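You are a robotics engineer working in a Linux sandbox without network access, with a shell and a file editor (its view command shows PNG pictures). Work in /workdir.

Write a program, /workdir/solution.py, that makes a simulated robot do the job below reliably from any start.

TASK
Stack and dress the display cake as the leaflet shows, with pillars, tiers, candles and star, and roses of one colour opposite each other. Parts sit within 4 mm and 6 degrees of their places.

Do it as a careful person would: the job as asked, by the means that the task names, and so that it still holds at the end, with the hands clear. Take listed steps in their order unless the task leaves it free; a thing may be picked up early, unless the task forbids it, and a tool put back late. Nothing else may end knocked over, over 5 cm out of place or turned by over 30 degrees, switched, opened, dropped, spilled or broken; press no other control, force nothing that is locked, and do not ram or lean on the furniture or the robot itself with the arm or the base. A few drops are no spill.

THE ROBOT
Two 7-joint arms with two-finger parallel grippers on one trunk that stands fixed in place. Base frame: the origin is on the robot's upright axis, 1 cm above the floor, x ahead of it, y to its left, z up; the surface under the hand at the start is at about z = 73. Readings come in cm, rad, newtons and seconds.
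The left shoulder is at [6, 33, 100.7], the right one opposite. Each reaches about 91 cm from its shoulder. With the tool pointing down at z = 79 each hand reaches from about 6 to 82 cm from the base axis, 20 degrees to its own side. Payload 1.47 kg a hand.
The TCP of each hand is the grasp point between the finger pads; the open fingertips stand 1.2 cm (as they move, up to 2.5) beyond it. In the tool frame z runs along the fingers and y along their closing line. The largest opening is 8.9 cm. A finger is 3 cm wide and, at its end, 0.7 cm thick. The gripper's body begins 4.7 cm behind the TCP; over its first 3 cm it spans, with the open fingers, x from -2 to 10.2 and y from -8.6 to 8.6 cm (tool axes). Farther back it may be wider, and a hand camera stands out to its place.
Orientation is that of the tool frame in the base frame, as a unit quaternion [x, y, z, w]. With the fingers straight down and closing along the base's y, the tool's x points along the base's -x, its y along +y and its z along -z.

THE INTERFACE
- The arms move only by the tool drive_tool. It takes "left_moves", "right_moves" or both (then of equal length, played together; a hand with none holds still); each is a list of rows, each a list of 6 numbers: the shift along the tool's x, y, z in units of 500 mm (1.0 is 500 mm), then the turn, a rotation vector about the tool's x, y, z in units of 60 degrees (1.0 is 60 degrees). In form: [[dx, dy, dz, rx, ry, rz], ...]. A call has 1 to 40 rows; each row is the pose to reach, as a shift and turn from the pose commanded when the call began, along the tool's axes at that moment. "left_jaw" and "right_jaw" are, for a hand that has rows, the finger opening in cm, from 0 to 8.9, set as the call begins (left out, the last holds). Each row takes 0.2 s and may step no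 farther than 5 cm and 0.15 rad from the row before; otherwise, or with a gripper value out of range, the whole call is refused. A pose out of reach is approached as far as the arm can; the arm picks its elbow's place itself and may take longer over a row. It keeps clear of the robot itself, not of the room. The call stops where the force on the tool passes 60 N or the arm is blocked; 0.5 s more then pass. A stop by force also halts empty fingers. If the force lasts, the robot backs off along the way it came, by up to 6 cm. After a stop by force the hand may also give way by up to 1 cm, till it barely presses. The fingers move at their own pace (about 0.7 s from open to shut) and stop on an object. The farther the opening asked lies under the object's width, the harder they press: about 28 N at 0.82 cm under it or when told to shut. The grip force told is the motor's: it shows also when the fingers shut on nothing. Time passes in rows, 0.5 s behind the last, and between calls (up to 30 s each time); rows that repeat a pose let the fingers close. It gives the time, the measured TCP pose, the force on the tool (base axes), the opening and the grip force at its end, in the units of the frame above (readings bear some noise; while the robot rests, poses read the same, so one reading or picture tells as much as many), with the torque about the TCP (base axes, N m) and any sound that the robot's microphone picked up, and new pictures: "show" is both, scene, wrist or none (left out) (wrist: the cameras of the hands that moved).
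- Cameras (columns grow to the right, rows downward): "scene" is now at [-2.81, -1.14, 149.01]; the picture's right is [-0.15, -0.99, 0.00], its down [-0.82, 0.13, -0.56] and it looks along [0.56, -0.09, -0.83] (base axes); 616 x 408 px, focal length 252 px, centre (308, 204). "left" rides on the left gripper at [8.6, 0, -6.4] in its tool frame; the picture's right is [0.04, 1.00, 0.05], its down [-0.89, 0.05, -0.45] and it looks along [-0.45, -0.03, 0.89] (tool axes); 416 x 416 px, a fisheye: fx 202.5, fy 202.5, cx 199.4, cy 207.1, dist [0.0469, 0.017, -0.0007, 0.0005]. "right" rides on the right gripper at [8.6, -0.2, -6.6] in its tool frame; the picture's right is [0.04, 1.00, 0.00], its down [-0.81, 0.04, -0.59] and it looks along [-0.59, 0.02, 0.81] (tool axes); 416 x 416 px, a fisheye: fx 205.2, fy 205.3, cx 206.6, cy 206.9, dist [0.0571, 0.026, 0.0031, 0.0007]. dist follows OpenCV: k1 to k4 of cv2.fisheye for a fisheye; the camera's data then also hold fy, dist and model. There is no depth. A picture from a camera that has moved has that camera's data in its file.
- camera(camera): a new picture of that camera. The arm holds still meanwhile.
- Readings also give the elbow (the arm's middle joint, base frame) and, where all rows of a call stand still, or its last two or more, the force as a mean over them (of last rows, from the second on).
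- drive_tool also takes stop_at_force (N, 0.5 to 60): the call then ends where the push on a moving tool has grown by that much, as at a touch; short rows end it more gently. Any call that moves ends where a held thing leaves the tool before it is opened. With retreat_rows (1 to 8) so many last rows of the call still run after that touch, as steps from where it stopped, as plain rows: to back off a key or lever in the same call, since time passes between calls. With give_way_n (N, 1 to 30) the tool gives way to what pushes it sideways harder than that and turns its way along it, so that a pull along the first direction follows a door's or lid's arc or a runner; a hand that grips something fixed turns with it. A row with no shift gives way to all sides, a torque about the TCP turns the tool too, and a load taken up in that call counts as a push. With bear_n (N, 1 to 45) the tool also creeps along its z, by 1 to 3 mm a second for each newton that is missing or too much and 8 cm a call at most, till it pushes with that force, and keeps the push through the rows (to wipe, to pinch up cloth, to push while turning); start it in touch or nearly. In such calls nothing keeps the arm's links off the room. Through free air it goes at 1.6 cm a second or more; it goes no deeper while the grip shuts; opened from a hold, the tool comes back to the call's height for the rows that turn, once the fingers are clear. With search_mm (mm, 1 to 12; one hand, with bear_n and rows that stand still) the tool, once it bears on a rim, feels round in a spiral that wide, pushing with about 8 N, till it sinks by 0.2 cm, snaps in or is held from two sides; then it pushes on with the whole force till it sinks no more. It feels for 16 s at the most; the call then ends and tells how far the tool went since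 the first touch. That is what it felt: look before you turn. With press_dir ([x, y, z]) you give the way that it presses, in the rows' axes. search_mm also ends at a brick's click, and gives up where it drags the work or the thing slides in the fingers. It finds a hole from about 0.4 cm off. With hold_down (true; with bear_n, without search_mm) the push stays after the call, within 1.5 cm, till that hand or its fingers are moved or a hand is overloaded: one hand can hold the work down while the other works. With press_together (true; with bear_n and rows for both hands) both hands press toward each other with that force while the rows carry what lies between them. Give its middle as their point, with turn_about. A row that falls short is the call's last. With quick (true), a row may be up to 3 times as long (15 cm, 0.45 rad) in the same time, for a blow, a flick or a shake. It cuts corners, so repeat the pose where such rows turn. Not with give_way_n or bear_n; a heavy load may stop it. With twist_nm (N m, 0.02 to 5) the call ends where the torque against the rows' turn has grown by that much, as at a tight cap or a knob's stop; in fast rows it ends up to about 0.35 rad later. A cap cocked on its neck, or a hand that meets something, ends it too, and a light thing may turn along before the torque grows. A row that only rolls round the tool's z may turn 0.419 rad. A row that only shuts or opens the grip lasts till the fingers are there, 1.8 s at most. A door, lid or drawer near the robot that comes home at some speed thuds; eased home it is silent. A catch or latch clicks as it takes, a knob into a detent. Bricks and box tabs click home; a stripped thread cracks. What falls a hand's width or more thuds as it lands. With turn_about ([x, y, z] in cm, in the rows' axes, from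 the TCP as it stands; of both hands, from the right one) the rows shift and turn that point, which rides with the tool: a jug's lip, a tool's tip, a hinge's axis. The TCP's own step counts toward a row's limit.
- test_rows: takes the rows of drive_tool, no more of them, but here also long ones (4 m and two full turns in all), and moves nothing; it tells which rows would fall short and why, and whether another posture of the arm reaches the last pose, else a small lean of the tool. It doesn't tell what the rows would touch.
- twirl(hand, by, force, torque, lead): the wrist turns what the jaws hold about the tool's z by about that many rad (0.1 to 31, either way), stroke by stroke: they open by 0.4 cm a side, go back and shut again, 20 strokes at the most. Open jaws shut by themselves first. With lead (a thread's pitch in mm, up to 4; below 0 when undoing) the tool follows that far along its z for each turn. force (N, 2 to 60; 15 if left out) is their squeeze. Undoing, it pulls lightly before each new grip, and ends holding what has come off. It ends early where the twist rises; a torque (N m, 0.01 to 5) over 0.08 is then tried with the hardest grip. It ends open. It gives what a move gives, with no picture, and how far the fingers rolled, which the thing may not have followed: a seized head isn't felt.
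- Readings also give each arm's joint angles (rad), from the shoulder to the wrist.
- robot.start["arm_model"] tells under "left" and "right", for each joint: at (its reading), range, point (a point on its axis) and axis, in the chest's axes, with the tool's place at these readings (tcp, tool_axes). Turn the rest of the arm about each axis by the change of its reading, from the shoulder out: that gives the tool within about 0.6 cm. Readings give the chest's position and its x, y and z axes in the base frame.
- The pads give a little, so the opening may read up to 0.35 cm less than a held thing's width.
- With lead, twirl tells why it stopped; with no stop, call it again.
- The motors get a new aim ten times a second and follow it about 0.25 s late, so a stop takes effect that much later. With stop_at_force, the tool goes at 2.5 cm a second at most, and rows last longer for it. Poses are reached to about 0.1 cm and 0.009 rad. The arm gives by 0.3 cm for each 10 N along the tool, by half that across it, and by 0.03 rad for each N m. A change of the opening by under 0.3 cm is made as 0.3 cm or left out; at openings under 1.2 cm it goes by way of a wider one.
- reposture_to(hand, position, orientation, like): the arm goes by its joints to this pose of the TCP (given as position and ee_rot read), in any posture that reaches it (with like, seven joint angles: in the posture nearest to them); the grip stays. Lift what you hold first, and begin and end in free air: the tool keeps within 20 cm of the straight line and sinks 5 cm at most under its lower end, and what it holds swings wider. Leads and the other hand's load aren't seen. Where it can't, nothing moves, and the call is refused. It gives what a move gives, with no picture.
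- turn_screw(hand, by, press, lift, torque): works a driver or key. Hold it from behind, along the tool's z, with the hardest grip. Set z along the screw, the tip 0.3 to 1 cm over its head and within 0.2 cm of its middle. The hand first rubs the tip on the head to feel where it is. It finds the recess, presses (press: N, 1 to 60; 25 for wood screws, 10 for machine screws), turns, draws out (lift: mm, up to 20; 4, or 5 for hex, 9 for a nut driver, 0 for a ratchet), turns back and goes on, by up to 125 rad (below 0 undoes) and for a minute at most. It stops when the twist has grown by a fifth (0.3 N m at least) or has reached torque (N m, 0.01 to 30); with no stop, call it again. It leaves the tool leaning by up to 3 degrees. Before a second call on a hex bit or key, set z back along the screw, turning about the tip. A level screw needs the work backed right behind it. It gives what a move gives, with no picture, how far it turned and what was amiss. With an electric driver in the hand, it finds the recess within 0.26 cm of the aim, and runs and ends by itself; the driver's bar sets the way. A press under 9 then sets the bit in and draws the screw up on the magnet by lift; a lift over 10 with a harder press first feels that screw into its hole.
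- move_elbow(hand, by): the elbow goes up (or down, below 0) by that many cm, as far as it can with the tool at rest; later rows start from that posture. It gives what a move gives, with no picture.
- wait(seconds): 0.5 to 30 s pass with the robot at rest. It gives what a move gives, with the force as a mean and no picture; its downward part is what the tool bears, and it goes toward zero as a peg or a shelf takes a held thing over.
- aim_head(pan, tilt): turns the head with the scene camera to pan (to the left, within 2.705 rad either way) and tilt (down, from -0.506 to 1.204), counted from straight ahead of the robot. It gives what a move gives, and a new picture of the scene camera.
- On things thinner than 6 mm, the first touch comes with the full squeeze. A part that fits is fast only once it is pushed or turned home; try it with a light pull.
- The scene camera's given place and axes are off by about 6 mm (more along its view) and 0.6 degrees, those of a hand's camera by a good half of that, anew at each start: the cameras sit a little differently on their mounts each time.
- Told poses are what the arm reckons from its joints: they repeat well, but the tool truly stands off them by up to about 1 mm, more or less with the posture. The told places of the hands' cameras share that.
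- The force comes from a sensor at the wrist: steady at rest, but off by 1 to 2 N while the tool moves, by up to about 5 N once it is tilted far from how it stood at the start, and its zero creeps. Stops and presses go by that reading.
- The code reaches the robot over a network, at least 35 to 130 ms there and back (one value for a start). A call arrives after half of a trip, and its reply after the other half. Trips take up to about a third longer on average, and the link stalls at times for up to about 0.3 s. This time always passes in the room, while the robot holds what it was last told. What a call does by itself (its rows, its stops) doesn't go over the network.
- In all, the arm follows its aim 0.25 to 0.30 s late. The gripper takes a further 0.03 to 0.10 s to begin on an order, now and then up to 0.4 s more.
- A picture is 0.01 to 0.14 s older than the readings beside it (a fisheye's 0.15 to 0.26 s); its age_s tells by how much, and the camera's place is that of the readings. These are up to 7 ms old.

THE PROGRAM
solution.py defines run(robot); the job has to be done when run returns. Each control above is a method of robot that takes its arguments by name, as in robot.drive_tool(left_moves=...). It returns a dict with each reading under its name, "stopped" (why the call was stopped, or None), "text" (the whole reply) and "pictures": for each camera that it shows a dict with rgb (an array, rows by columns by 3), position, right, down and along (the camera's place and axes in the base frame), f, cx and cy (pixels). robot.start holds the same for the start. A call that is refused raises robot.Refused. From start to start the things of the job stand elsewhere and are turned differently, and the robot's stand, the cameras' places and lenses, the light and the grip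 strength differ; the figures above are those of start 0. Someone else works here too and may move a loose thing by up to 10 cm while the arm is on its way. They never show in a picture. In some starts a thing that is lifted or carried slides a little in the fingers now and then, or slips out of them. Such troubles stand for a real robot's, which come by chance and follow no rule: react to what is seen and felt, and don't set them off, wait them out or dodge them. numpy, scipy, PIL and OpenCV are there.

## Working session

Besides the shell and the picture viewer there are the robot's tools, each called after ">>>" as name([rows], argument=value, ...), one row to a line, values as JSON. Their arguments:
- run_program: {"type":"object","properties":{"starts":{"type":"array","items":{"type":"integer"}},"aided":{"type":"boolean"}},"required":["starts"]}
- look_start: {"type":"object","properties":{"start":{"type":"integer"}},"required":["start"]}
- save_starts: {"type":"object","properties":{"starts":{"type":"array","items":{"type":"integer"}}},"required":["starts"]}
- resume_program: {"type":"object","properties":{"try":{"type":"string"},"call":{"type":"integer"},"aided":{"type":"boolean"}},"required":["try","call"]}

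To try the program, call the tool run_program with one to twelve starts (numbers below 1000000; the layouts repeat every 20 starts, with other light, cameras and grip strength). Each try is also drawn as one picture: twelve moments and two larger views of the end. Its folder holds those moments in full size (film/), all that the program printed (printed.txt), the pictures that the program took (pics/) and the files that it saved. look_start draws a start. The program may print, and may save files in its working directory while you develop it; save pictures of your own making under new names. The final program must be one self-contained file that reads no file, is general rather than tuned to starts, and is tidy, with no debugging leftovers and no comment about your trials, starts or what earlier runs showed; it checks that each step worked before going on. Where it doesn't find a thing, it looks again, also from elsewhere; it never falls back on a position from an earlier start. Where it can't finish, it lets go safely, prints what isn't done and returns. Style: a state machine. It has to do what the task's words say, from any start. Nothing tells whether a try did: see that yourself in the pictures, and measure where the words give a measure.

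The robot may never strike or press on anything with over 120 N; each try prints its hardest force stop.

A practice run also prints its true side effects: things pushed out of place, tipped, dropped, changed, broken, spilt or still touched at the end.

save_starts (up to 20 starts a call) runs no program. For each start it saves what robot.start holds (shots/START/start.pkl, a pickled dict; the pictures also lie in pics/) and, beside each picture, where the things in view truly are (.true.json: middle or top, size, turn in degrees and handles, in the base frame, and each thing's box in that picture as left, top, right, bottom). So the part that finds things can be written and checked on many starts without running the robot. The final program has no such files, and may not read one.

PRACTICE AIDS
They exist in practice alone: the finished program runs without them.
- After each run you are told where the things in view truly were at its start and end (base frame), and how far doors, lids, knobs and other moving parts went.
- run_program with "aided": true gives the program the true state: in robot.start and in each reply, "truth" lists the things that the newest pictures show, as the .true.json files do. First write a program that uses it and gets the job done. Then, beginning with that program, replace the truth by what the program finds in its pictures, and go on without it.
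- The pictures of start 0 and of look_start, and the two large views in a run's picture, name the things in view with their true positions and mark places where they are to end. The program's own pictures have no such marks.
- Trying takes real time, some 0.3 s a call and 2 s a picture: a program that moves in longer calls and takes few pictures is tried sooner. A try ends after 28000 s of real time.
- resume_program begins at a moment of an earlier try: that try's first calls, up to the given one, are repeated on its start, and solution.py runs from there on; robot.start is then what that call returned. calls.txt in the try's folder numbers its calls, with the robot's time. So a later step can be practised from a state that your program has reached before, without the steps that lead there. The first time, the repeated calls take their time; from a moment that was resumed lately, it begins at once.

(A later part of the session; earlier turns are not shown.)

```bash
cd /workdir && cat src/30_scene.py src/40_arm.py
```

```text
# ------------------------------------------------------------------------------------- scene

TABLE_LEVEL = 73.5                          # roughly; it is measured
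WORK_CENTRE, WORK_REACH = (55, -8), 52      # the part of the table that is searched
CLUTTER = 10.0                              # how high the things on the table stand
PUSH = 10.0                                 # how far someone else may move a thing
SEEN = 0.4                                  # the share of its outline that tells a thing is there
SURE = 0.55                                 # the same, where nothing else speaks for it
HOLDERS = {"pillar": "pillar holder", "candle": "candle holder", "star": "candle holder"}


def calibrate(cake, views):
    """Set the hand cameras' mounts and colour gains from their views of the bottom tier's holes.

    Gives the pose of the tier's foot and the scale of the kit.
    """
    shape = cake.shape
    views = [view for view in views if Outline(shape, cake.pose, view, []).on_hole.sum() > shape.on_hole.sum() / 2]
    foot = scan(shape, shift(*grid(span(1.5, 0.5), span(1.5, 0.5), span(1.5, 0.5))) @ cake.pose, views, [], 0.5)
    foot = hole_turn(shape, fit(shape, foot, views, [], np.array([1, 1, 1, 0, 0, 0])), views, [])
    deck = foot @ shift(z=shape.deck)
    cameras = list({view.camera.name: view.camera for view in views}.values())
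    seen = []
    for view in views:
        where = scan(shape, shift(*grid(span(0.8, 0.2), span(0.8, 0.2))) @ foot, [view], [], 0.2)
        where = fit(shape, where, [view], [], np.array([0.5, 0.5, 0.5, 0.01, 0.01, 0.03]), deck)
        for outline in outlines(shape, where, [view], []):
            outline.match(where, 1.5)
            outline.trust *= outline.on_hole
            seen.append(outline)

    def errors(trial):
        turning, growth, own = trial[0], trial[1], trial[2:].reshape(len(cameras), 9)
        sized = turn("z", turning) @ np.diag([1 + growth] * 3 + [1]) @ shift(z=-shape.deck)
        result = [own[:, :3].ravel() / 0.4, own[:, 3:6].ravel() / 0.01]
        for camera, values in zip(cameras, own):
            camera.mount = twist(values[:6])
            place = shift(*values[6:]) @ deck @ sized
            result += [outline.misfit(place) for outline in seen if outline.view.camera is camera]
        return np.concatenate(result)

    best = least_squares(errors, np.zeros(2 + 9 * len(cameras)), method="lm")
    if best.cost > 0.15 * sum(outline.trust.sum() for outline in seen):
        raise Trouble("the views of the bottom tier do not agree")
    scale = shape.scale * (1 + best.x[1])
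    deck = shift(*best.x[2:].reshape(-1, 9)[:, 6:].mean(0)) @ deck @ turn("z", best.x[0])
    return deck @ shift(z=-KINDS[shape.name].deck * scale), scale


def balance(cake, views):
    """Take out each camera's colour cast, by the icing on the bottom tier."""
    spots = apply(cake.pose, np.vstack([ring(radius * cake.shape.scale, 24, cake.shape.deck) for radius in (2, 5.5)]))
    for camera in {view.camera.name: view.camera for view in views}.values():
        camera.gains = np.ones(3)
        colours = np.vstack([view.sample(view.project(spots)[None])[0][view.shows(view.project(spots))]
                             for view in views if view.camera is camera])
        if len(colours) > 20:
            unclipped = colours[colours.max(1) <= max(0.9, np.percentile(colours.max(1), 15))]
            gains = np.array(ICING) / np.median(unit(unclipped), 0)
            camera.gains = gains / gains.mean()


def find_cake(views):
    """The bottom tier, roughly, from afar."""
    offsets, options = shift(*grid(span(3, 0.6), span(1.8, 0.6), span(1.8, 0.6))), []
    nominal = Shape("bottom tier", 1.0)
    spots, _ = blobs("cream", nominal.girth, TABLE_LEVEL + nominal.deck, views, WORK_CENTRE, WORK_REACH)
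    for x, y, _ in spots[:4]:
        balance(Thing(nominal, shift(x, y, TABLE_LEVEL)), views)
        for scale in 1 + span(0.08, 0.04):
            shape = Shape(nominal.name, scale)
            where = scan(shape, offsets @ shift(x, y, TABLE_LEVEL), views, [], 0.5)
            where = fit(shape, where, views, [], np.array([1, 1, 0.7, 0, 0, 0]))
            options.append((agreement(shape, where[None], views, [], 0.5)[0], Thing(shape, where)))
    return best_of(options, 0.35, "the bottom tier")


def find_leaflet(poses, views, cake, slack):
    """The leaflet, of whatever width, near one of the poses."""
    options = []
    for width in np.arange(37, 49, 2.5 * slack):
        card = Leaflet(width)
        where = fit(card, scan(card, poses, views, [cake], slack), views, [cake], np.array([1, 1, 0.3, 0, 0.01, 0.05]))
        options.append((agreement(card, where[None], views, [cake], slack / 2)[0], Thing(card, where)))
    return best_of(options, 0.35, "the leaflet")


def read_leaflet(leaflet, views, blockers):
    """The roses that the plan has left and right, in line with the star, and the other ones."""
    spots, hues = apply(leaflet.pose, leaflet.shape.roses), [[], []]
    for view in views:
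        pixels = view.project(spots)
        seen = view.shows(pixels) & (unit(view.eye - spots) @ leaflet.pose[:3, :3] @ leaflet.shape.front > 0.3)
        for blocker in blockers:
            seen &= ~blocker.hides(spots.reshape(-1, 3), view.eye).reshape(seen.shape)
        redness = np.log(view.sample(pixels) + 0.02) @ (1, -2, 1)
        for i in range(4):
            hues[i % 2].extend(redness[i, seen[i]])
    difference = np.median(hues[0]) - np.median(hues[1]) if all(hues) else 0
    if abs(difference) < 0.15:
        raise Trouble("the leaflet's plan cannot be read")
    return ("red rose", "yellow rose") if difference > 0 else ("yellow rose", "red rose")


def find_wall(views, level):
    """A frame on the table's right edge, where the wall begins; its y points into the room."""
    y, angle = grid(np.arange(-70, -42, 0.4), span(15, 1))
    frames = shift(WORK_CENTRE[0], y, level) @ turn("z", angle)
    line, score = span(24, 1)[:, None] * (1, 0, 0), 0.0
    for view in views:
        table, wall = (view.project(apply(frames, line + (0, aside, 0))) for aside in (1.5, -3))
        rise = np.log((view.sample(wall)[..., 2] + 0.04) / (view.sample(table)[..., 2] + 0.04))
        score += (rise.clip(-0.8, 0.8) * view.shows(table) * view.shows(wall)).mean(1)
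    return frames[np.argmax(score + 0.01 * y)]


def best_of(options, least, what):
    score, best = max(options, key=lambda option: option[0], default=(0, None))
    if score < least:
        raise Trouble(f"{what} is not to be seen")
    return best


class Scene:
    """What is known of the table: the kit's things, and the fixtures to keep clear of."""

    def __init__(self, shoulders):
        self.things, self.shapes = [], {}
        self.haunts = []                # where lost things may stand
        self.area = None                # an outline within which there is table for sure
        self.table = Thing(Solid((200, 200, 0, -100, 0)), shift(z=TABLE_LEVEL))
        self.cake = self.leaflet = self.wall = None
        self.known_to = -100.0          # left of this y the table may bear things that are not listed
        self.trunk = [Thing(Solid((0, 0, 9, 0, z - 6)), shift(x, y)) for x, y, z in shoulders]

    @property
    def level(self):
        return self.table.pose[2, 3]

    @property
    def fixtures(self):
        unknown = Thing(Solid((200, 100, 0, -100, CLUTTER)), shift(y=self.known_to + 100), self.table)
        result = [*self.trunk, *self.haunts, self.table, unknown]
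        if self.leaflet:
            rear, = apply(inv(self.wall) @ self.leaflet.pose, self.leaflet.shape.extent[None] * (1, 0.5, 0))
            result += [self.leaflet, Thing(Solid((200, 50, 0, 0, 300)), self.wall @ shift(y=-50, z=-100)),
                       Thing(Solid((50, 200, 0, 0, 300)), self.wall @ shift(rear[0] + 50, z=-100))]
        return result

    def others(self, *left_out):
        return [thing for thing in self.things if thing not in left_out]

    def of_kind(self, name):
        return [thing for thing in self.things if thing.shape.name == name]

    def missing(self):
        return [name for name, kind in KINDS.items() if len(self.of_kind(name)) < kind.count]

    def outline_room(self, views):
        """Find the bottom tier, the leaflet and the wall from afar."""
        cake = find_cake(views)
        balance(cake, views)
        x, y, angle = grid(np.arange(10, 38), np.arange(-42, -5), span(18, 3))
        self.leaflet = find_leaflet(shift(*cake.pose[:3, 3]) @ shift(x, y, LEAFLET_FOOT) @ turn("z", angle),
                                    views, cake, 0.7)
        self.cake, self.things, self.table.local = cake, [cake], shift(z=cake.pose[2, 3])
        self.wall = find_wall(views, self.level)

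    def measure(self, views):
        """From close views of the bottom tier: the cameras, the kit's scale and the table's level."""
        balance(self.cake, views)
        for _ in range(2):
            where, scale = calibrate(self.cake, views)
            self.shapes = {name: Shape(name, scale) for name in KINDS}
            self.cake.shape, self.cake.local, self.table.local = self.shapes["bottom tier"], where, shift(z=where[2, 3])
        if any(absent(self.cake, [view], []) for view in views if view.eye[2] > self.cake.middle[2]):
            raise Trouble("the bottom tier has been moved")
        x, y, angle = grid(span(3, 0.5), span(3, 0.5), span(3, 1.5))
        poses = shift(x, y, self.level + LEAFLET_FOOT - self.leaflet.pose[2, 3]) @ self.leaflet.pose @ turn("z", angle)
        self.leaflet = find_leaflet(poses, views, self.cake, 0.4)

    def vacant(self, points, room):
        """Which points have that much room from every known thing."""
        return np.min([thing.distance(points) for thing in self.things + [self.leaflet]], 0) > room

    def standing(self, shape, views):
        """Sightings (score, pose, carrier) of a shape that stands on the table."""
        spots, _ = blobs(shape.paint, shape.girth, self.level + shape.body, views, WORK_CENTRE, WORK_REACH)
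        for x, y, _ in spots[self.vacant(spots, 0.8 * shape.girth)][:6]:
            where = shift(x, y, self.level)
            if not shape.block.any():
                where, _ = located(shape, where, views, self.things, 0.4 * shape.girth)
            where, score = located(shape, turned_to_fit(shape, where, views, self.things), views, self.things, 0.5)
            yield score, where, None

    def slotted(self, shape, views):
        """Sightings of a shape that stands in a hole of its holder."""
        for holder in self.of_kind(HOLDERS[shape.name]):
            for centre, _ in holder.shape.holes:
                where = holder.pose @ shift(*centre) @ shift(z=-shape.peg)
                if self.vacant(Thing(shape, where).middle[None], 1.0)[0]:
                    where, score = located(shape, turned_to_fit(shape, where, views, self.things), views, self.things, 0)
                    yield score, where, holder

    def take_stock(self, views):
        """Add to the list whichever of the missing things the views show."""
        for name in sorted(self.missing(), key=lambda name: -self.shapes[name].girth):
            shape = self.shapes[name]
            sightings = list(self.slotted(shape, views) if name in HOLDERS else self.standing(shape, views))
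            for score, where, carrier in sorted(sightings, key=lambda sighting: -sighting[0]):
                thing = Thing(shape, where)
                if score > SEEN and name in self.missing() and self.vacant(thing.middle[None], 0.5 * shape.girth)[0]:
                    thing.put(where, carrier)
                    self.things.append(thing)

    def close_list(self):
        """With all things found, the table between them is known to be free."""
        self.haunts = []
        self.known_to = max(self.known_to, *(thing.middle[1] + thing.shape.girth + 2 for thing in self.things))
        if self.area is None:
            corners = [thing.pose[:2, 3] for thing in self.things + [self.leaflet]]
            self.area = cv2.convexHull(np.float32(corners))

    def free_spots(self):
        """Points on the table, well away from its edges; those with the most room first."""
        x, y = grid(*(centre + span(WORK_REACH, 3) for centre in WORK_CENTRE))
        spots = np.array([(*spot, self.level) for spot in zip(x * 1.0, y * 1.0)
                          if cv2.pointPolygonTest(self.area, spot, True) > 2])
        standing = [thing for thing in self.things + self.fixtures if not thing.carrier and thing is not self.table]
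        return spots[np.argsort(-np.min([thing.distance(spots + UP) for thing in standing], 0))]

    def suspects(self, name, views, near):
        """Points on the table, or on what stands on it, where a fallen part may be; the likeliest first."""
        shape, found = self.shapes[name], []
        floors = [(self.level, WORK_CENTRE, WORK_REACH)]
        floors += [(thing.pose[2, 3] + thing.shape.deck, thing.middle, thing.shape.radius + 1)
                   for thing in self.things if thing.shape.girth > 2]
        for level, centre, reach in floors:
            spots, scores = blobs(shape.paint, shape.girth, level + shape.girth, views, centre, reach)
            scores = scores / (25 + norm((spots - near)[:, :2], axis=1))
            found += [pair for pair, free in zip(zip(scores, spots), self.vacant(spots, 0.1)) if free]
        spots = []
        for _, spot in sorted(found, key=lambda pair: -pair[0]):
            if all(norm(spot - other) > shape.height / 3 for other in spots):
                spots.append(spot)
        return spots

    def pick_out(self, name, spot, views):
        """Add a part to the list if these close views show it near the spot, however it lies."""
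        shape = self.shapes[name]
        spots, _ = blobs(shape.paint, shape.girth, spot[2], views, spot, 3)
        for spot in spots[self.vacant(spots, 0.1)][:1]:
            where, score = tumbled(shape, spot, views, self.things)
            if shape.holes and lean(where) < 5:
                where, score = located(shape, turned_to_fit(shape, shift(*where[:3, 3]), views, self.things),
                                       views, self.things, 0.2)
            if score > SURE and self.vacant(Thing(shape, where).middle[None], 0.3 * shape.girth)[0]:
                self.things.append(Thing(shape, where))
                return True
        return False

    def forget(self, thing):
        """Strike a thing and its riders off the list, but keep clear of where they may be."""
        for rider in [each for each in self.things if each.carrier is thing]:
            self.forget(rider)
        self.things.remove(thing)
        if not isinstance(thing.carrier, Arm):
            reach = thing.shape.radius + (PUSH if thing.carrier is None else 0)
            top = apply(thing.pose, thing.shape.points)[:, 2].max()
            self.haunts.append(Thing(Solid((0, 0, reach, self.level, top)), shift(*thing.middle[:2])))

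    def track(self, thing, views):
        """Bring a thing's pose up to date; false if the views do not show it where it was."""
        where, score = located(thing.shape, thing.pose, views, self.others(thing), 0.5)
        if score > SEEN:
            thing.put(where, thing.carrier)
        return score > SEEN

    def follow_cake(self, views):
        """Bring the cake's pose up to date, also if it has been pushed some way."""
        cake = self.cake
        if not self.track(cake, views):
            where = scan(cake.shape, shift(*grid(*[span(PUSH + 2, 0.6)] * 2)) @ cake.pose, views, [], 0.5)
            where, score = located(cake.shape, where, views, [], 0.6)
            if score < SEEN / 2:
                raise Trouble("the cake is not to be seen")
            cake.local = where
            cake.local = turned_to_fit(cake.shape, where, views, self.others(cake))
            self.track(cake, views)


# -------------------------------------------------------------------------------------- arms

def fingertip(gap):
    """How far the fingertips stand beyond the TCP at this opening."""
    return np.interp(gap, (0, 1.5, 3, 5, 7, WIDE_OPEN), (2.5, 2.55, 2.5, 2.3, 1.9, 1.25))


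def hand_balls(gap):
    """The gripper and its camera as balls (x, y, z, radius) in the tool frame."""
    tip, inner = fingertip(gap), gap / 2
    root = np.array([0, inner + 1.5, tip - 4.8, 1.6])
    knuckle = np.array([0, 3.8 + 0.38 * gap, -4.1 - 0.27 * gap, 1.4])
    finger = np.array([(x, inner + 0.35, tip - 0.35, 0.38) for x in (-1.15, -0.4, 0.4, 1.15)]
                      + [(x, inner + 0.68, tip - back, 0.72) for x in span(0.8, 0.8) for back in (1.5, 2.6, 3.7)]
                      + [root, (root + knuckle) / 2, knuckle])
    body = [(0, y, -7.3, 3.0) for y in span(2.9, 2.9)] + [(0, y, -11.5, 3.9) for y in (-2, 2)]
    body += [(0, 0, -16, 4.7), (0, 0, -20.5, 4.7), (9.2, 0, -8.3, 2.4), (6, 0, -10.7, 1.8), (-4.2, 0, -10.2, 2.7)]
    return np.vstack([finger, finger * (1, -1, 1, 1), body])


def hand_hulls(gap):
    """Convex sets of points (tool frame) that between them cover the gripper."""
    tip, inner = fingertip(gap), gap / 2
    finger = [((-1.7, 1.7), (inner - 0.12, inner + 1.0), (tip - 1, tip + 0.2)),
              ((-1.7, 1.7), (inner - 0.12, inner + 1.7), (tip - 4.2, tip - 0.6)),
              ((-1.8, 1.8), (inner, inner + 3.0), (tip - 6.5, tip - 3.2)),
              ((-1.8, 1.8), (0.5 + 0.35 * gap, 5.4 + 0.35 * gap), (-8, tip - 5.9))]
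    boxes = [np.stack(grid(*(np.linspace(*ends, 5) for ends in box)), 1)
             for box in finger + [((-2.6, 2.6), (-5.4, 5.4), (-8, -4.7))]]
    return boxes + [box * (1, -1, 1) for box in boxes[:-1]]


class Link:
    """The robot's controls, and its newest readings."""

    def __init__(self, robot):
        self.robot, self.reading = robot, dict(robot.start)

    def call(self, control, **arguments):
        try:
            reply = getattr(self.robot, control)(**arguments)
        except self.robot.Refused as refusal:
            raise NoWay(f"{control} was refused: {refusal}") from refusal
        self.reading.update(reply)
        return reply

    def look(self, camera):
        return View(self.call("camera", camera=camera.name)["pictures"][camera.name], camera)


class Arm:
    """One arm: its kinematics, its bulk, its moves and its camera."""

    def __init__(self, link, side):
        self.link, self.side = link, side
        model = link.reading["arm_model"][side]
        chest = pose(link.reading["chest position"], np.transpose(link.reading["chest axes"]))
        self.rest, self.limits = np.array(model["at"]), np.transpose(model["range"])
        self.pivots = apply(chest, np.array(model["point"]))
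        self.axes = unit(np.array(model["axis"]) @ chest[:3, :3].T)
        self.rest_tool = chest @ pose(model["tcp"], np.transpose(model["tool_axes"]))
        self.camera = Camera(side, np.eye(4), np.ones(3))
        self.load, self.commanded = None, self.pose
        self.way_out = None             # where to go back to, while the hand is down among things

    @property
    def pose(self):
        return pose(self.read("position"), Rotation.from_quat(self.read("ee_rot")).as_matrix())

    def read(self, name):
        return np.array(self.link.reading[f"{self.side}_{name}"], float)

    def forward(self, joints):
        """The tool's pose, and each joint's pivot and axis, for many postures."""
        frames, pivots, axes = shift(np.zeros(len(joints))), [], []
        for pivot, axis, angles in zip(self.pivots, self.axes, (joints - self.rest).T):
            pivots.append(frames[:, :3, :3] @ pivot + frames[:, :3, 3])
            axes.append(frames[:, :3, :3] @ axis)
            frames[:, :3, :3] = frames[:, :3, :3] @ Rotation.from_rotvec(angles[:, None] * axis).as_matrix()
            frames[:, :3, 3] = pivots[-1] - frames[:, :3, :3] @ pivot
        return frames @ self.rest_tool, np.stack(pivots, 1), np.stack(axes, 1)

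    def solve(self, targets):
        """Postures for many tool poses, and the strain of each (infinite if it is out of reach).

        The first joint is fixed so that the elbow stays up and, on the right, away from the wall.
        """
        x, y, _ = (targets[:, :3, 3] - 25 * targets[:, :3, 2] - self.pivots[0]).T
        bearing, sign = np.arctan2(y, x), np.sign(self.axes[0, 2])
        swing = bearing
        if self.side == "right":
            far = np.clip((np.hypot(x, y) - 45) / 15, 0, 1)
            swing = (1 - far) * (np.minimum(bearing, 0) - 0.25) + far * np.maximum(bearing, 0.1)
        yaw = np.arctan2(-targets[:, 0, 1] - targets[:, 1, 0], targets[:, 1, 1] - targets[:, 0, 0])
        joints = np.stack(np.broadcast_arrays(sign * swing, 0.2, sign * (bearing - swing), 1.8, 0, 1.0,
                                              sign * (bearing - yaw) + np.pi), 1)
        for round_ in range(28):
            if round_ == 16:        # bend the wrist the other way rather than roll it over
                rolled = np.cos(joints[:, 4]) < -0.3
                joints[rolled, 4:] = joints[rolled, 4:] * (1, -1, 1) + (np.pi, 0, np.pi)
            tools, pivots, axes = self.forward(joints)
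            slopes = np.concatenate([np.cross(axes, tools[:, None, :3, 3] - pivots), 30 * axes], 2)[:, 1:]
            error = np.hstack([(targets - tools)[:, :3, 3], 30 * rotation_vector(targets @ inv(tools))])
            step = (slopes @ np.linalg.solve(slopes.transpose(0, 2, 1) @ slopes + np.eye(6), error[..., None]))[..., 0]
            joints[:, 1:] += step * np.minimum(1, 0.3 / (np.abs(step).max(1, keepdims=True) + 1e-9))
        joints[:, 4:] = wrapped(joints[:, 4:], 2 * np.pi)
        slack = np.minimum(joints - self.limits[0], self.limits[1] - joints).min(1)
        length = norm(self.pivots[3] - self.pivots[1]) + norm(self.pivots[5] - self.pivots[3])
        spare = length - norm(pivots[:, 5] - pivots[:, 1], axis=1)
        strain = sum(3 * np.maximum(1 - share, 0) for share in (slack / 0.4, spare / 3, np.abs(joints[:, 5]) / 0.3))
        return joints, np.where((norm(error, axis=1) < 0.1) & (slack > 0.12) & (spare > 0.8), strain, np.inf)

    def arm_balls(self, joints):
        """The links from the upper arm to the wrist as balls, for many postures."""
        _, pivots, axes = self.forward(joints)
        shoulder, upper, elbow, wrist, flange = (pivots[:, i] for i in (1, 2, 3, 5, 6))
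        forearm = axes[:, 4] * np.sign((axes[:, 4] * (elbow - wrist)).sum(1, keepdims=True))
        behind = axes[:, 6] * (axes[:, 6] * (wrist - flange)).sum(1, keepdims=True)
        centres = [(shoulder + upper) / 2, upper, elbow - 5.5 * axes[:, 3], elbow + 3 * axes[:, 3], flange + behind,
                   wrist - 4 * axes[:, 5], wrist + 4 * axes[:, 5], *(wrist + way * forearm for way in (8, 16, 24))]
        return np.stack(centres, 1), np.full(len(centres), 5.3)

    def balls(self, joints, gap):
        """Centres and radii of the balls of arm, hand and load, for many postures."""
        hand = hand_balls(gap)
        if self.load:
            skin = self.load.shape.points[np.linspace(0, len(self.load.shape.points) - 1, 89).astype(int)]
            hand = np.vstack([hand, np.c_[apply(self.load.local, skin), np.full(len(skin), 0.2)]])
        centres, radii = self.arm_balls(joints)
        return np.hstack([centres, apply(self.forward(joints)[0], hand[:, :3])]), np.r_[radii, hand[:, 3]]

    def distance(self, points):
        """How far the points lie outside the room that this arm needs as it stands."""
        centres, radii = self.balls(self.read("joint angles")[None], self.read("finger_gap"))
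        gaps = [norm(points - centre, axis=-1) - radius for centre, radius in zip(centres[0], radii) if radius > 1.5]
        return np.min(gaps, 0) - 2.5

    def drive(self, rows, jaw=None, **options):
        """Play rows; gives why the call was stopped, or None."""
        if jaw is not None:
            options[f"{self.side}_jaw"] = float(np.clip(jaw, 0, WIDE_OPEN))
        return self.link.call("drive_tool", **{f"{self.side}_moves": rows.tolist()}, **options)["stopped"]

    def glide(self, target, speed=8.0, **options):
        """Go straight to a pose, at about so many cm a second; gives why it was stopped, or None."""
        change = inv(self.commanded) @ target
        way, turning = change[:3, 3], rotation_vector(change)
        count = int(np.clip(np.ceil(max(norm(way) / (0.2 * speed), norm(turning) / 0.1)), 1, 39))
        shares = np.minimum(np.arange(1, count + 2) / count, 1)
        return self.arrive(target, self.drive(shares[:, None] * np.r_[way / 50, turning / np.radians(60)], **options))

    def arrive(self, target, stopped):
        """Keep track of the pose from which the next rows count."""
        self.commanded = self.pose if stopped or norm((target - self.pose)[:3, 3]) > 0.5 else target
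        return stopped

    def pause(self, jaw=None):
        self.drive(np.zeros((2, 6)), jaw)

    def set_jaw(self, opening):
        """Move the fingers, and wait until they are there or press on something."""
        if abs(opening - self.read("finger_gap")) > 0.2:
            self.pause(opening)
        for _ in range(3):
            if abs(opening - self.read("finger_gap")) > 0.3 and not self.presses():
                self.pause()

    def back_out(self):
        if self.way_out is not None:
            target, self.way_out = self.way_out, None
            if self.glide(target, 2.5, stop_at_force=15):
                raise Trouble(f"the {self.side} hand was stopped on its way out")

    def swing(self, target, joints, splits=4):
        """Go to a pose by the joints, in smaller parts if the robot will not do it in one."""
        orientation = Rotation.from_matrix(target[:3, :3]).as_quat().tolist()
        try:
            reply = self.link.call("reposture_to", hand=self.side, position=target[:3, 3].tolist(),
                                   orientation=orientation, like=joints.tolist())
        except NoWay:
            if not splits:
                raise
            halfway = (self.read("joint angles") + joints) / 2
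            self.swing(self.forward(halfway[None])[0][0], halfway, splits - 1)
            self.swing(target, joints, splits - 1)
            return
        if self.arrive(target, reply["stopped"]):
            raise Trouble(f"the {self.side} arm was {reply['stopped']}")
        if np.abs(self.read("joint angles") - joints).max() > 0.5:
            raise NoWay(f"the {self.side} arm took another posture")

    def tuck_in(self):
        """Turn the elbow to its usual place, with the hand staying where it is."""
        joints = np.r_[self.solve(self.pose[None])[0][0, :6], self.read("joint angles")[6]]
        self.swing(self.forward(joints[None])[0][0], joints)

    def presses(self):
        return self.read("finger_force") > 1.2

    def holds(self, shape):
        return self.presses() and 0.6 * shape.width < self.read("finger_gap") < shape.width + 0.45

    def cover(self, view):
        """Mark what this hand hides in a view."""
        for hull in hand_hulls(self.read("finger_gap")):
            view.cover(apply(self.pose, hull))
        return view

    def look(self):
        """A picture from the hand's camera, once the arm has come to rest."""
        self.pause()
        return self.cover(self.link.look(self.camera))
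```

```bash
cd /workdir && cat src/50_plan.py; cat dev/harness.py dev/job_run.py build.sh
```

```text
# ---------------------------------------------------------------------------------- planning

STAND_OFF = 7.0     # how far behind a grip the hand looks at the part
UPRIGHT = 25        # degrees of lean beyond which a part counts as fallen
HOVER = 1.6         # how far over its seat a part's foot is aimed


def crowding(centres, radii, obstacles, margin=0.0):
    """For each set of balls a cost that grows as it nears the obstacles; infinite if it touches."""
    cost = np.zeros(len(centres))
    for obstacle in obstacles:
        free = ((obstacle.distance(centres) - 1.15 * radii - 0.05 - margin) / (0.6 + 0.7 * radii)).min(1)
        cost += np.where(free < 0, np.inf, 10 * np.maximum(1 - free, 0) ** 2)
    return cost


def opening_for(shape):
    return shape.width + 1.6


def grip_on(shape, pitch, offset, bite):
    """The tool's pose in the part's frame: tipped about the closing line, off the pads' middle by
    offset, and with the fingertips that far (bite) beyond the point that they take."""
    return shift(z=shape.grip) @ turn("y", -pitch) @ DOWNWARD @ shift(offset, 0, bite - fingertip(shape.width))


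def grips_for(part):
    """Grips on a part as (cost, tool's pose in the part's frame), the best first."""
    shape, options = part.shape, []
    if lean(part.pose) > UPRIGHT:
        for pitch, offset, bite in itertools.product((-140, *span(120, 15)), span(1, 0.5), (1.5, 1.1, 0.8, 0.5, 0.3)):
            if -45 <= lean(part.pose) - abs(pitch) <= 65:
                cost = abs(pitch) / 12 + 2 * (pitch < 0) + 4 * offset ** 2 + 2.5 / bite
                options.append((cost, grip_on(shape, pitch, offset, bite)))
    else:
        for pitch, offset, shallow in itertools.product(span(45, 15), span(0.7, 0.7), (0, 0.6)):
            sine, cosine = np.sin(np.radians(pitch)), np.cos(np.radians(pitch))
            bite = (shape.grip - shape.tips - shallow - 1.3 * abs(sine) + offset * sine) / cosine
            if bite > 0.4:
                cost = abs(pitch) / 8 + (pitch / 20) ** 2 + 2 * (pitch < 0) + 4 * abs(offset) + 20 * shallow
                options.append((cost, grip_on(shape, pitch, offset, bite)))
    return sorted(options, key=lambda option: option[0])


class Planner:
    """Chooses hands, grips and ways that keep clear of everything in the scene."""

    def __init__(self, arms, scene):
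        self.arms, self.scene = arms, scene
        self.shunned = []       # (arm, tool pose) of what has been tried in vain

    def other(self, arm):
        return next(each for each in self.arms if each is not arm)

    def obstacles(self, *left_out):
        return [thing for thing in self.scene.things + self.scene.fixtures if thing not in left_out]

    @staticmethod
    def hand_cost(tools, gap, obstacles):
        """The cost of each row of tool poses (rows, steps, 4, 4) for the hand alone."""
        balls = hand_balls(gap)
        centres = apply(tools, balls[:, :3]).reshape(len(tools), -1, 3)
        return crowding(centres, np.tile(balls[:, 3], tools.shape[1]), obstacles)

    @staticmethod
    def arm_cost(arm, tools, cost, obstacles):
        """Adds to each row's finite cost what its worst pose costs the arm."""
        cost, open_rows = cost.copy(), np.isfinite(cost)
        if open_rows.any():
            joints, strain = arm.solve(tools[open_rows].reshape(-1, 4, 4))
            strain += crowding(*arm.arm_balls(joints), obstacles)
            cost[open_rows] += strain.reshape(-1, tools.shape[1]).max(1)
        return cost

    def stance_costs(self, arms, tools, gap, lift, obstacles):
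        """For each arm, the cost of working at each tool pose, with the ways up and back from it."""
        steps = np.stack([tools, tools @ shift(z=-STAND_OFF), shift(z=lift) @ tools,
                          tools @ shift(z=-1.5), tools @ shift(z=-4), shift(z=lift / 2) @ tools], 1)
        cost = np.where(tools[:, 2, 2] < 0.05, 0.5 * (1 + tools[:, 0, 0]), np.inf)
        open_rows = np.isfinite(cost)
        if open_rows.any():
            cost[open_rows] += self.hand_cost(steps[open_rows], gap, obstacles)
        return [self.arm_cost(arm, steps[:, :3], cost + self.reluctance(arm, tools), obstacles) for arm in arms]

    def reluctance(self, arm, tools):
        """A cost for tool poses that are like ones tried in vain."""
        return sum(8.0 * (norm((tools - tool)[:, :3] * (1, 1, 1, 0.1), axis=(1, 2)) < 1.3)
                   for which, tool in self.shunned if which is arm)

    def hover_height(self, part, seat):
        """How far over its seat the part hangs free of its neighbours."""
        heights = part.shape.peg + HOVER + np.arange(8.0)
        skin = apply(shift(z=heights) @ seat.pose, part.shape.points[::7])
        free = np.min([thing.distance(skin).min(1) for thing in self.obstacles(part)], 0)
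        return heights[np.argmax(free > 1.0)]

    def choose_grip(self, part, seat):
        """The best (cost, arm, tool's pose in the part's frame) to take the part, and to bring it to the seat if any."""
        shape, obstacles, best = part.shape, self.obstacles(part), (np.inf, None, None)
        angles = np.arange(0, 360, 180 if shape.name == "star" else 15)
        spins, matching = turn("z", angles), (angles[:, None] - angles) % (shape.period or 15) == 0
        for cost, grip in grips_for(part):
            if cost + 1 > best[0]:
                break
            tools = part.pose @ spins @ grip
            level = np.abs(tools[:, 2, 1]) < 0.2
            totals = self.stance_costs(self.arms, tools[level], opening_for(shape), shape.peg + 1.5, obstacles)
            if not np.isfinite(totals).any():
                continue
            if seat:
                gives = self.stance_costs(self.arms, seat.pose @ shift(z=shape.drop) @ spins @ grip, shape.width + 1,
                                          self.hover_height(part, seat), obstacles)
                totals = [take + np.where(matching, give, np.inf).min(1)[level] for take, give in zip(totals, gives)]
            for arm, total in zip(self.arms, totals):
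                total += cost + 0.03 * abs(part.middle[1] - arm.pivots[0, 1])
                if total.min() < best[0]:
                    best = (total.min(), arm, spins[level][total.argmin()] @ grip)
        return best

    def choose_errand(self, seats, parts):
        """The (seat, part, arm, grip) to go on with. With no seat, the part lies so that it has to be turned over first."""
        fallen = [part for part in parts if lean(part.pose) > UPRIGHT and any(seat.shape is part.shape for seat in seats)]
        for seat, choice in [*((seat, fallen) for seat in (*seats, None)), *((seat, parts) for seat in seats)]:
            options = [(*self.choose_grip(part, seat), part) for part in choice if not seat or part.shape is seat.shape]
            cost, arm, grip, part = min(options, key=lambda option: option[0], default=(np.inf, None, None, None))
            if np.isfinite(cost):
                return seat, part, arm, grip
        raise NoWay(f"no hand can bring the {seats[0].shape.name} to its seat")

    def choose_spin(self, arm, seat):
        """The turn about its seat's axis in which the held part is best put in."""
        part = arm.load
        spins = turn("z", np.arange(0, 360, part.shape.period or 5))
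        tools = seat.pose @ shift(z=part.shape.drop) @ spins @ inv(part.local)
        cost, = self.stance_costs([arm], tools, part.shape.width + 1, self.hover_height(part, seat),
                                  self.obstacles(part))
        cost += 0.4 * norm(rotation_vector(inv(arm.pose) @ tools), axis=1)
        mouth = apply(seat.pose, (part.shape.peg + 0.3) * UP[None])
        cost += [2.0 * any(thing.hides(mouth, eye)[0] for thing in self.scene.others(part))
                 for eye, in apply(tools, HAND_EYE[None])]
        if not np.isfinite(cost.min()):
            raise NoWay(f"no room to put the {part.shape.name} in")
        return spins[cost.argmin()]

    def choose_rest(self, arm):
        """The tool's pose that sets the held part down on a free spot of the table, as near as may be to how it rests."""
        part, obstacles = arm.load, self.obstacles(arm.load)
        spin, tilt = grid(np.arange(0, 360, 30), span(65, 5))
        tools = turn("z", spin) @ turn("y", tilt) @ DOWNWARD
        tools = inv(shift(*(tools @ part.local @ shift(z=part.shape.height / 2))[:, :3, 3].T)) @ tools
        balls = hand_balls(part.shape.width + 1)
        part_low = apply(tools @ part.local, part.shape.points)[..., 2].min(1) - part.shape.profile[0, 1]
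        hand_low = (apply(tools, balls[:, :3])[..., 2] - 1.3 * balls[:, 3]).min(1)
        tools = shift(z=0.1 - np.minimum(part_low, hand_low)) @ tools
        unrest = 0.5 * np.abs(lean(tools @ part.local) - part.shape.rest) + 6 * np.maximum(part_low - hand_low, 0)
        tools, unrest = (each[unrest < unrest.min() + 8] for each in (tools, unrest))
        for spot in self.scene.free_spots()[:30]:
            cost, = self.stance_costs([arm], shift(*spot) @ tools, part.shape.width + 1, 2 * HOVER, obstacles)
            if np.isfinite(cost).any():
                return shift(*spot) @ tools[np.argmin(cost + unrest)]
        raise NoWay(f"no room to set the {part.shape.name} down")

    def choose_showing(self, arm):
        """A pose from which the other hand looks level at the held part, and poses that turn the part before it."""
        other, obstacles, side = self.other(arm), self.obstacles(arm.load), np.sign(arm.pivots[0, 1])
        x, y, z, bearing = grid((30, 37, 44), side * np.array([6, 13, 20]), (28, 35, 42), (45, 60, 75))
        spots = shift(x, y, self.scene.level + z) @ turn("z", side * bearing)
        watches = spots @ turn("y", 90) @ turn("z", 180) @ shift(-HAND_EYE[0] - 3, 0, -7)
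        tools = spots[:, None] @ turn("z", np.arange(0, 360, 60)) @ DOWNWARD
        joints, cost = other.solve(watches)
        cost += crowding(*other.balls(joints, WIDE_OPEN), obstacles, 2.0)
        joints, strain = arm.solve(tools.reshape(-1, 4, 4))
        cost += np.minimum(strain + crowding(*arm.arm_balls(joints), obstacles), 20).reshape(len(spots), -1).mean(1)
        best = np.argmin(cost)
        if cost[best] > 15:
            raise NoWay(f"no room to show the {arm.load.shape.name} to the other hand")
        return watches[best], tools[best, np.argsort(joints[:, 6].reshape(len(spots), -1)[best])]

    def viewpoints(self, arm, point, aims):
        """Tool poses, turned unlike each other, that have the point at these places in the tool frame."""
        ahead, aside, spin = grid((-15, 0, 15, 30, 45), span(22, 22), np.arange(0, 360, 30))
        turned = shift(*point) @ turn("x", aside) @ turn("y", -ahead) @ turn("z", spin) @ DOWNWARD
        chosen, novelty = [], np.full(len(turned), 3.0)
        for aim in aims:
            tools = turned @ inv(shift(*aim))
            joints, cost = arm.solve(tools)
            cost += crowding(*arm.balls(joints, WIDE_OPEN), self.obstacles() + [self.other(arm)], 1.5)
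            cost += np.hypot(ahead, aside) / 20 + 0.5 * tools[:, 0, 0] - 5 * novelty
            pick = np.argmin(cost)
            if np.isfinite(cost[pick]):
                chosen.append((joints[pick, 6], tools[pick]))
                novelty = np.minimum(novelty, norm(turned - turned[pick], axis=1) @ (1, 0, 1.5, 0))
        return [tool for _, tool in sorted(chosen, key=lambda choice: choice[0])]

    def route(self, arm, goal):
        """Poses and postures that lead to the goal over what stands between, no higher than need be."""
        obstacles = self.obstacles(arm.load) + [self.other(arm)]
        here, gap, best = arm.pose, arm.read("finger_gap"), (np.inf, None)
        lowest = min(here[2, 3], goal[2, 3])
        for rise, pull in itertools.product(np.arange(0, 44, 4), (0, 0.12, 0.25)):
            detour = 0.2 * rise + 15 * pull
            if detour > best[0]:
                continue
            stops = [shift(*(pull * (arm.pivots[0] - end[:3, 3])[:2]), max(lowest + rise - end[2, 3], 0)) @ end
                     for end in (here, goal) if pull or lowest + rise > end[2, 3] + 1]
            stops = np.array(stops + [goal])
            joints, strain = arm.solve(stops)
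            if not np.isfinite(strain[:-1]).all():
                continue
            postures = np.vstack([arm.read("joint angles"), joints])
            path = np.vstack([np.linspace(a, b, 3 + int(np.abs((b - a) * (30, 30, 30, 30, 20, 20, 8)).max()))
                              for a, b in zip(postures, postures[1:])])
            centres, radii = arm.balls(path, gap)
            free = np.array([(obstacle.distance(centres) - radii).min(1) for obstacle in obstacles])
            wanted = np.minimum(np.minimum(free[:, 0], free[:, -1]), 2.5) - 0.1
            short = np.maximum(wanted - free.min(1), 0)
            if (short <= np.maximum(0.5 * wanted, 0.1)).all() and detour + 5 * short.sum() < best[0]:
                best = (detour + 5 * short.sum(), list(zip(stops, joints)))
        if best[1] is None:
            self.shunned.append((arm, goal))
            raise NoWay(f"no clear way for the {arm.side} hand")
        return best[1]

    def travel(self, arm, goal):
        if norm(goal - arm.commanded) > 0.01:
            for stop, joints in self.route(arm, goal):
                arm.swing(stop, joints)

    def park(self, arm, away_from=None):
        """Take the hand to its own side, from where its camera overlooks the table; high up if that is near a point."""
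        x, y, z = arm.pivots[0]
        goal = shift(x + 24, y + 3, z + 7) @ turn("z", -30 * np.sign(y)) @ DOWNWARD
        if away_from is not None and norm(away_from[:2] - goal[:2, 3]) < 24:
            goal = shift(z=28) @ goal
        self.travel(arm, goal)




# ================================================================= development harness
import pickle as _pickle, time as _time, traceback as _tb
NAMES = {'bottom cake tier': 'bottom tier', 'middle cake tier': 'middle tier', 'top cake tier': 'top tier', 'cake pillar': 'pillar',
         'cake candle': 'candle', 'star topper': 'star', 'red sugar rose': 'red rose', 'yellow sugar rose': 'yellow rose',
         'pick holder': 'candle holder', 'pillar holder': 'pillar holder'}


class Proxy:
    def __init__(self, robot):
        self._r, self.start, self.Refused = robot, robot.start, robot.Refused
        self.log, self.tag, self.truth = [('start', '', {}, self._pack(robot.start))], '', []

    def _pack(self, reply):
        reply = dict(reply)
        if reply.get('pictures'):
            reply['pictures'] = {k: {**p, 'rgb': cv2.imencode('.png', p['rgb'])[1]} for k, p in reply['pictures'].items()}
        return reply

    def __getattr__(self, name):
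        def call(**kw):
            try:
                reply = getattr(self._r, name)(**kw)
            except self._r.Refused as ex:
                self.log.append((name, self.tag, kw, {'refused': str(ex)}))
                raise
            self.log.append((name, self.tag, kw, self._pack(reply)))
            if reply.get('pictures') and 'truth' in reply:
                self.truth = reply['truth']
            return reply
        return call

    def note(self, what, value):
        self.log.append(('note', self.tag, what, value))

    def save(self):
        _pickle.dump(self.log, open('log.pkl', 'wb'))


ALWAYS, LIMIT = True, 1500


class DevJob(Job):
    forced = False

    def snapshot(self):
        sc = self.scene
        return dict(things=[(t.shape.name, t.pose.copy(), getattr(t.carrier, 'side', None)) for t in sc.things],
                    part=sc.things.index(self.part) if self.part in sc.things else None, arm=self.arm and self.arm.side,
                    seat=self.seat and self.seat.pose, scale=sc.cake and sc.cake.shape.scale, level=sc.level, grip=self.grip,
                    checked=getattr(self, 'checked', None), time=_time.time())

    def step(self, state):
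        px = self.link.robot
        px.tag = state.name.lower() + ' ' + (self.part.shape.name if self.part else '')
        before = self.part and self.part.local
        n = len(px.log)
        nxt = super().step(state)
        if nxt is State.RECOVER:
            print('  @', n, len(px.log), end='; ')
        px.note('state', dict(self.snapshot(), state=state.name, next=nxt.name))
        if state.name == 'INSERT' and nxt.name in ('AIM', 'EXAMINE'):
            print('miss', len(px.log), self.part.shape.name[:3], end='; ')
        if (state.name, nxt.name) == ('AIM', 'EXAMINE'):
            print('alarm', len(px.log), self.part.shape.name[:3], end='; ')
        if state.name == 'EXAMINE':
            px.note('shown', dict(before=before, after=self.part.local))
            if ALWAYS and self.forced:
                self.part.local, self.forced, nxt = before, False, State.CARRY
            else:
                print('exam', len(px.log), np.round((self.part.local - before)[:3, 3], 2), end='; ')
        if ALWAYS and (state.name, nxt.name) == ('GRASP', 'CARRY'):
            nxt, self.forced = State.EXAMINE, True
        if len(px.log) > LIMIT and nxt is not State.DONE:
            nxt = State.FINISH
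        if state is State.SURVEY:
            px.note('cams', {'v': {a.side: (a.camera.mount, a.camera.gains) for a in self.arms}})
            sc = self.scene
            px.note('room', dict(leaflet=(sc.leaflet.pose, sc.leaflet.shape.extent[1]), wall=sc.wall, known_to=sc.known_to))
        return nxt

    def settle(self, part, seat, views):
        super().settle(part, seat, views)
        print('settle', len(self.link.robot.log), part.shape.name, bool(seat.part), end='; ')

    def close_views(self, point):
        px = self.link.robot
        tag, px.tag = px.tag, 'close ' + px.tag
        try:
            return super().close_views(point)
        finally:
            px.tag = tag


def run(robot):
    px = Proxy(robot)
    try:
        DevJob(px).run()
    except Exception:
        print(_tb.format_exc()[-700:])
    px.save()
#!/bin/bash
# build.sh [extra dev files]
cd /workdir; cat src/*.py > solution.py
for f in "$@"; do cat dev/$f.py >> solution.py; done
python -c "import ast;ast.parse(open('/workdir/solution.py').read())"; wc -l solution.py
```

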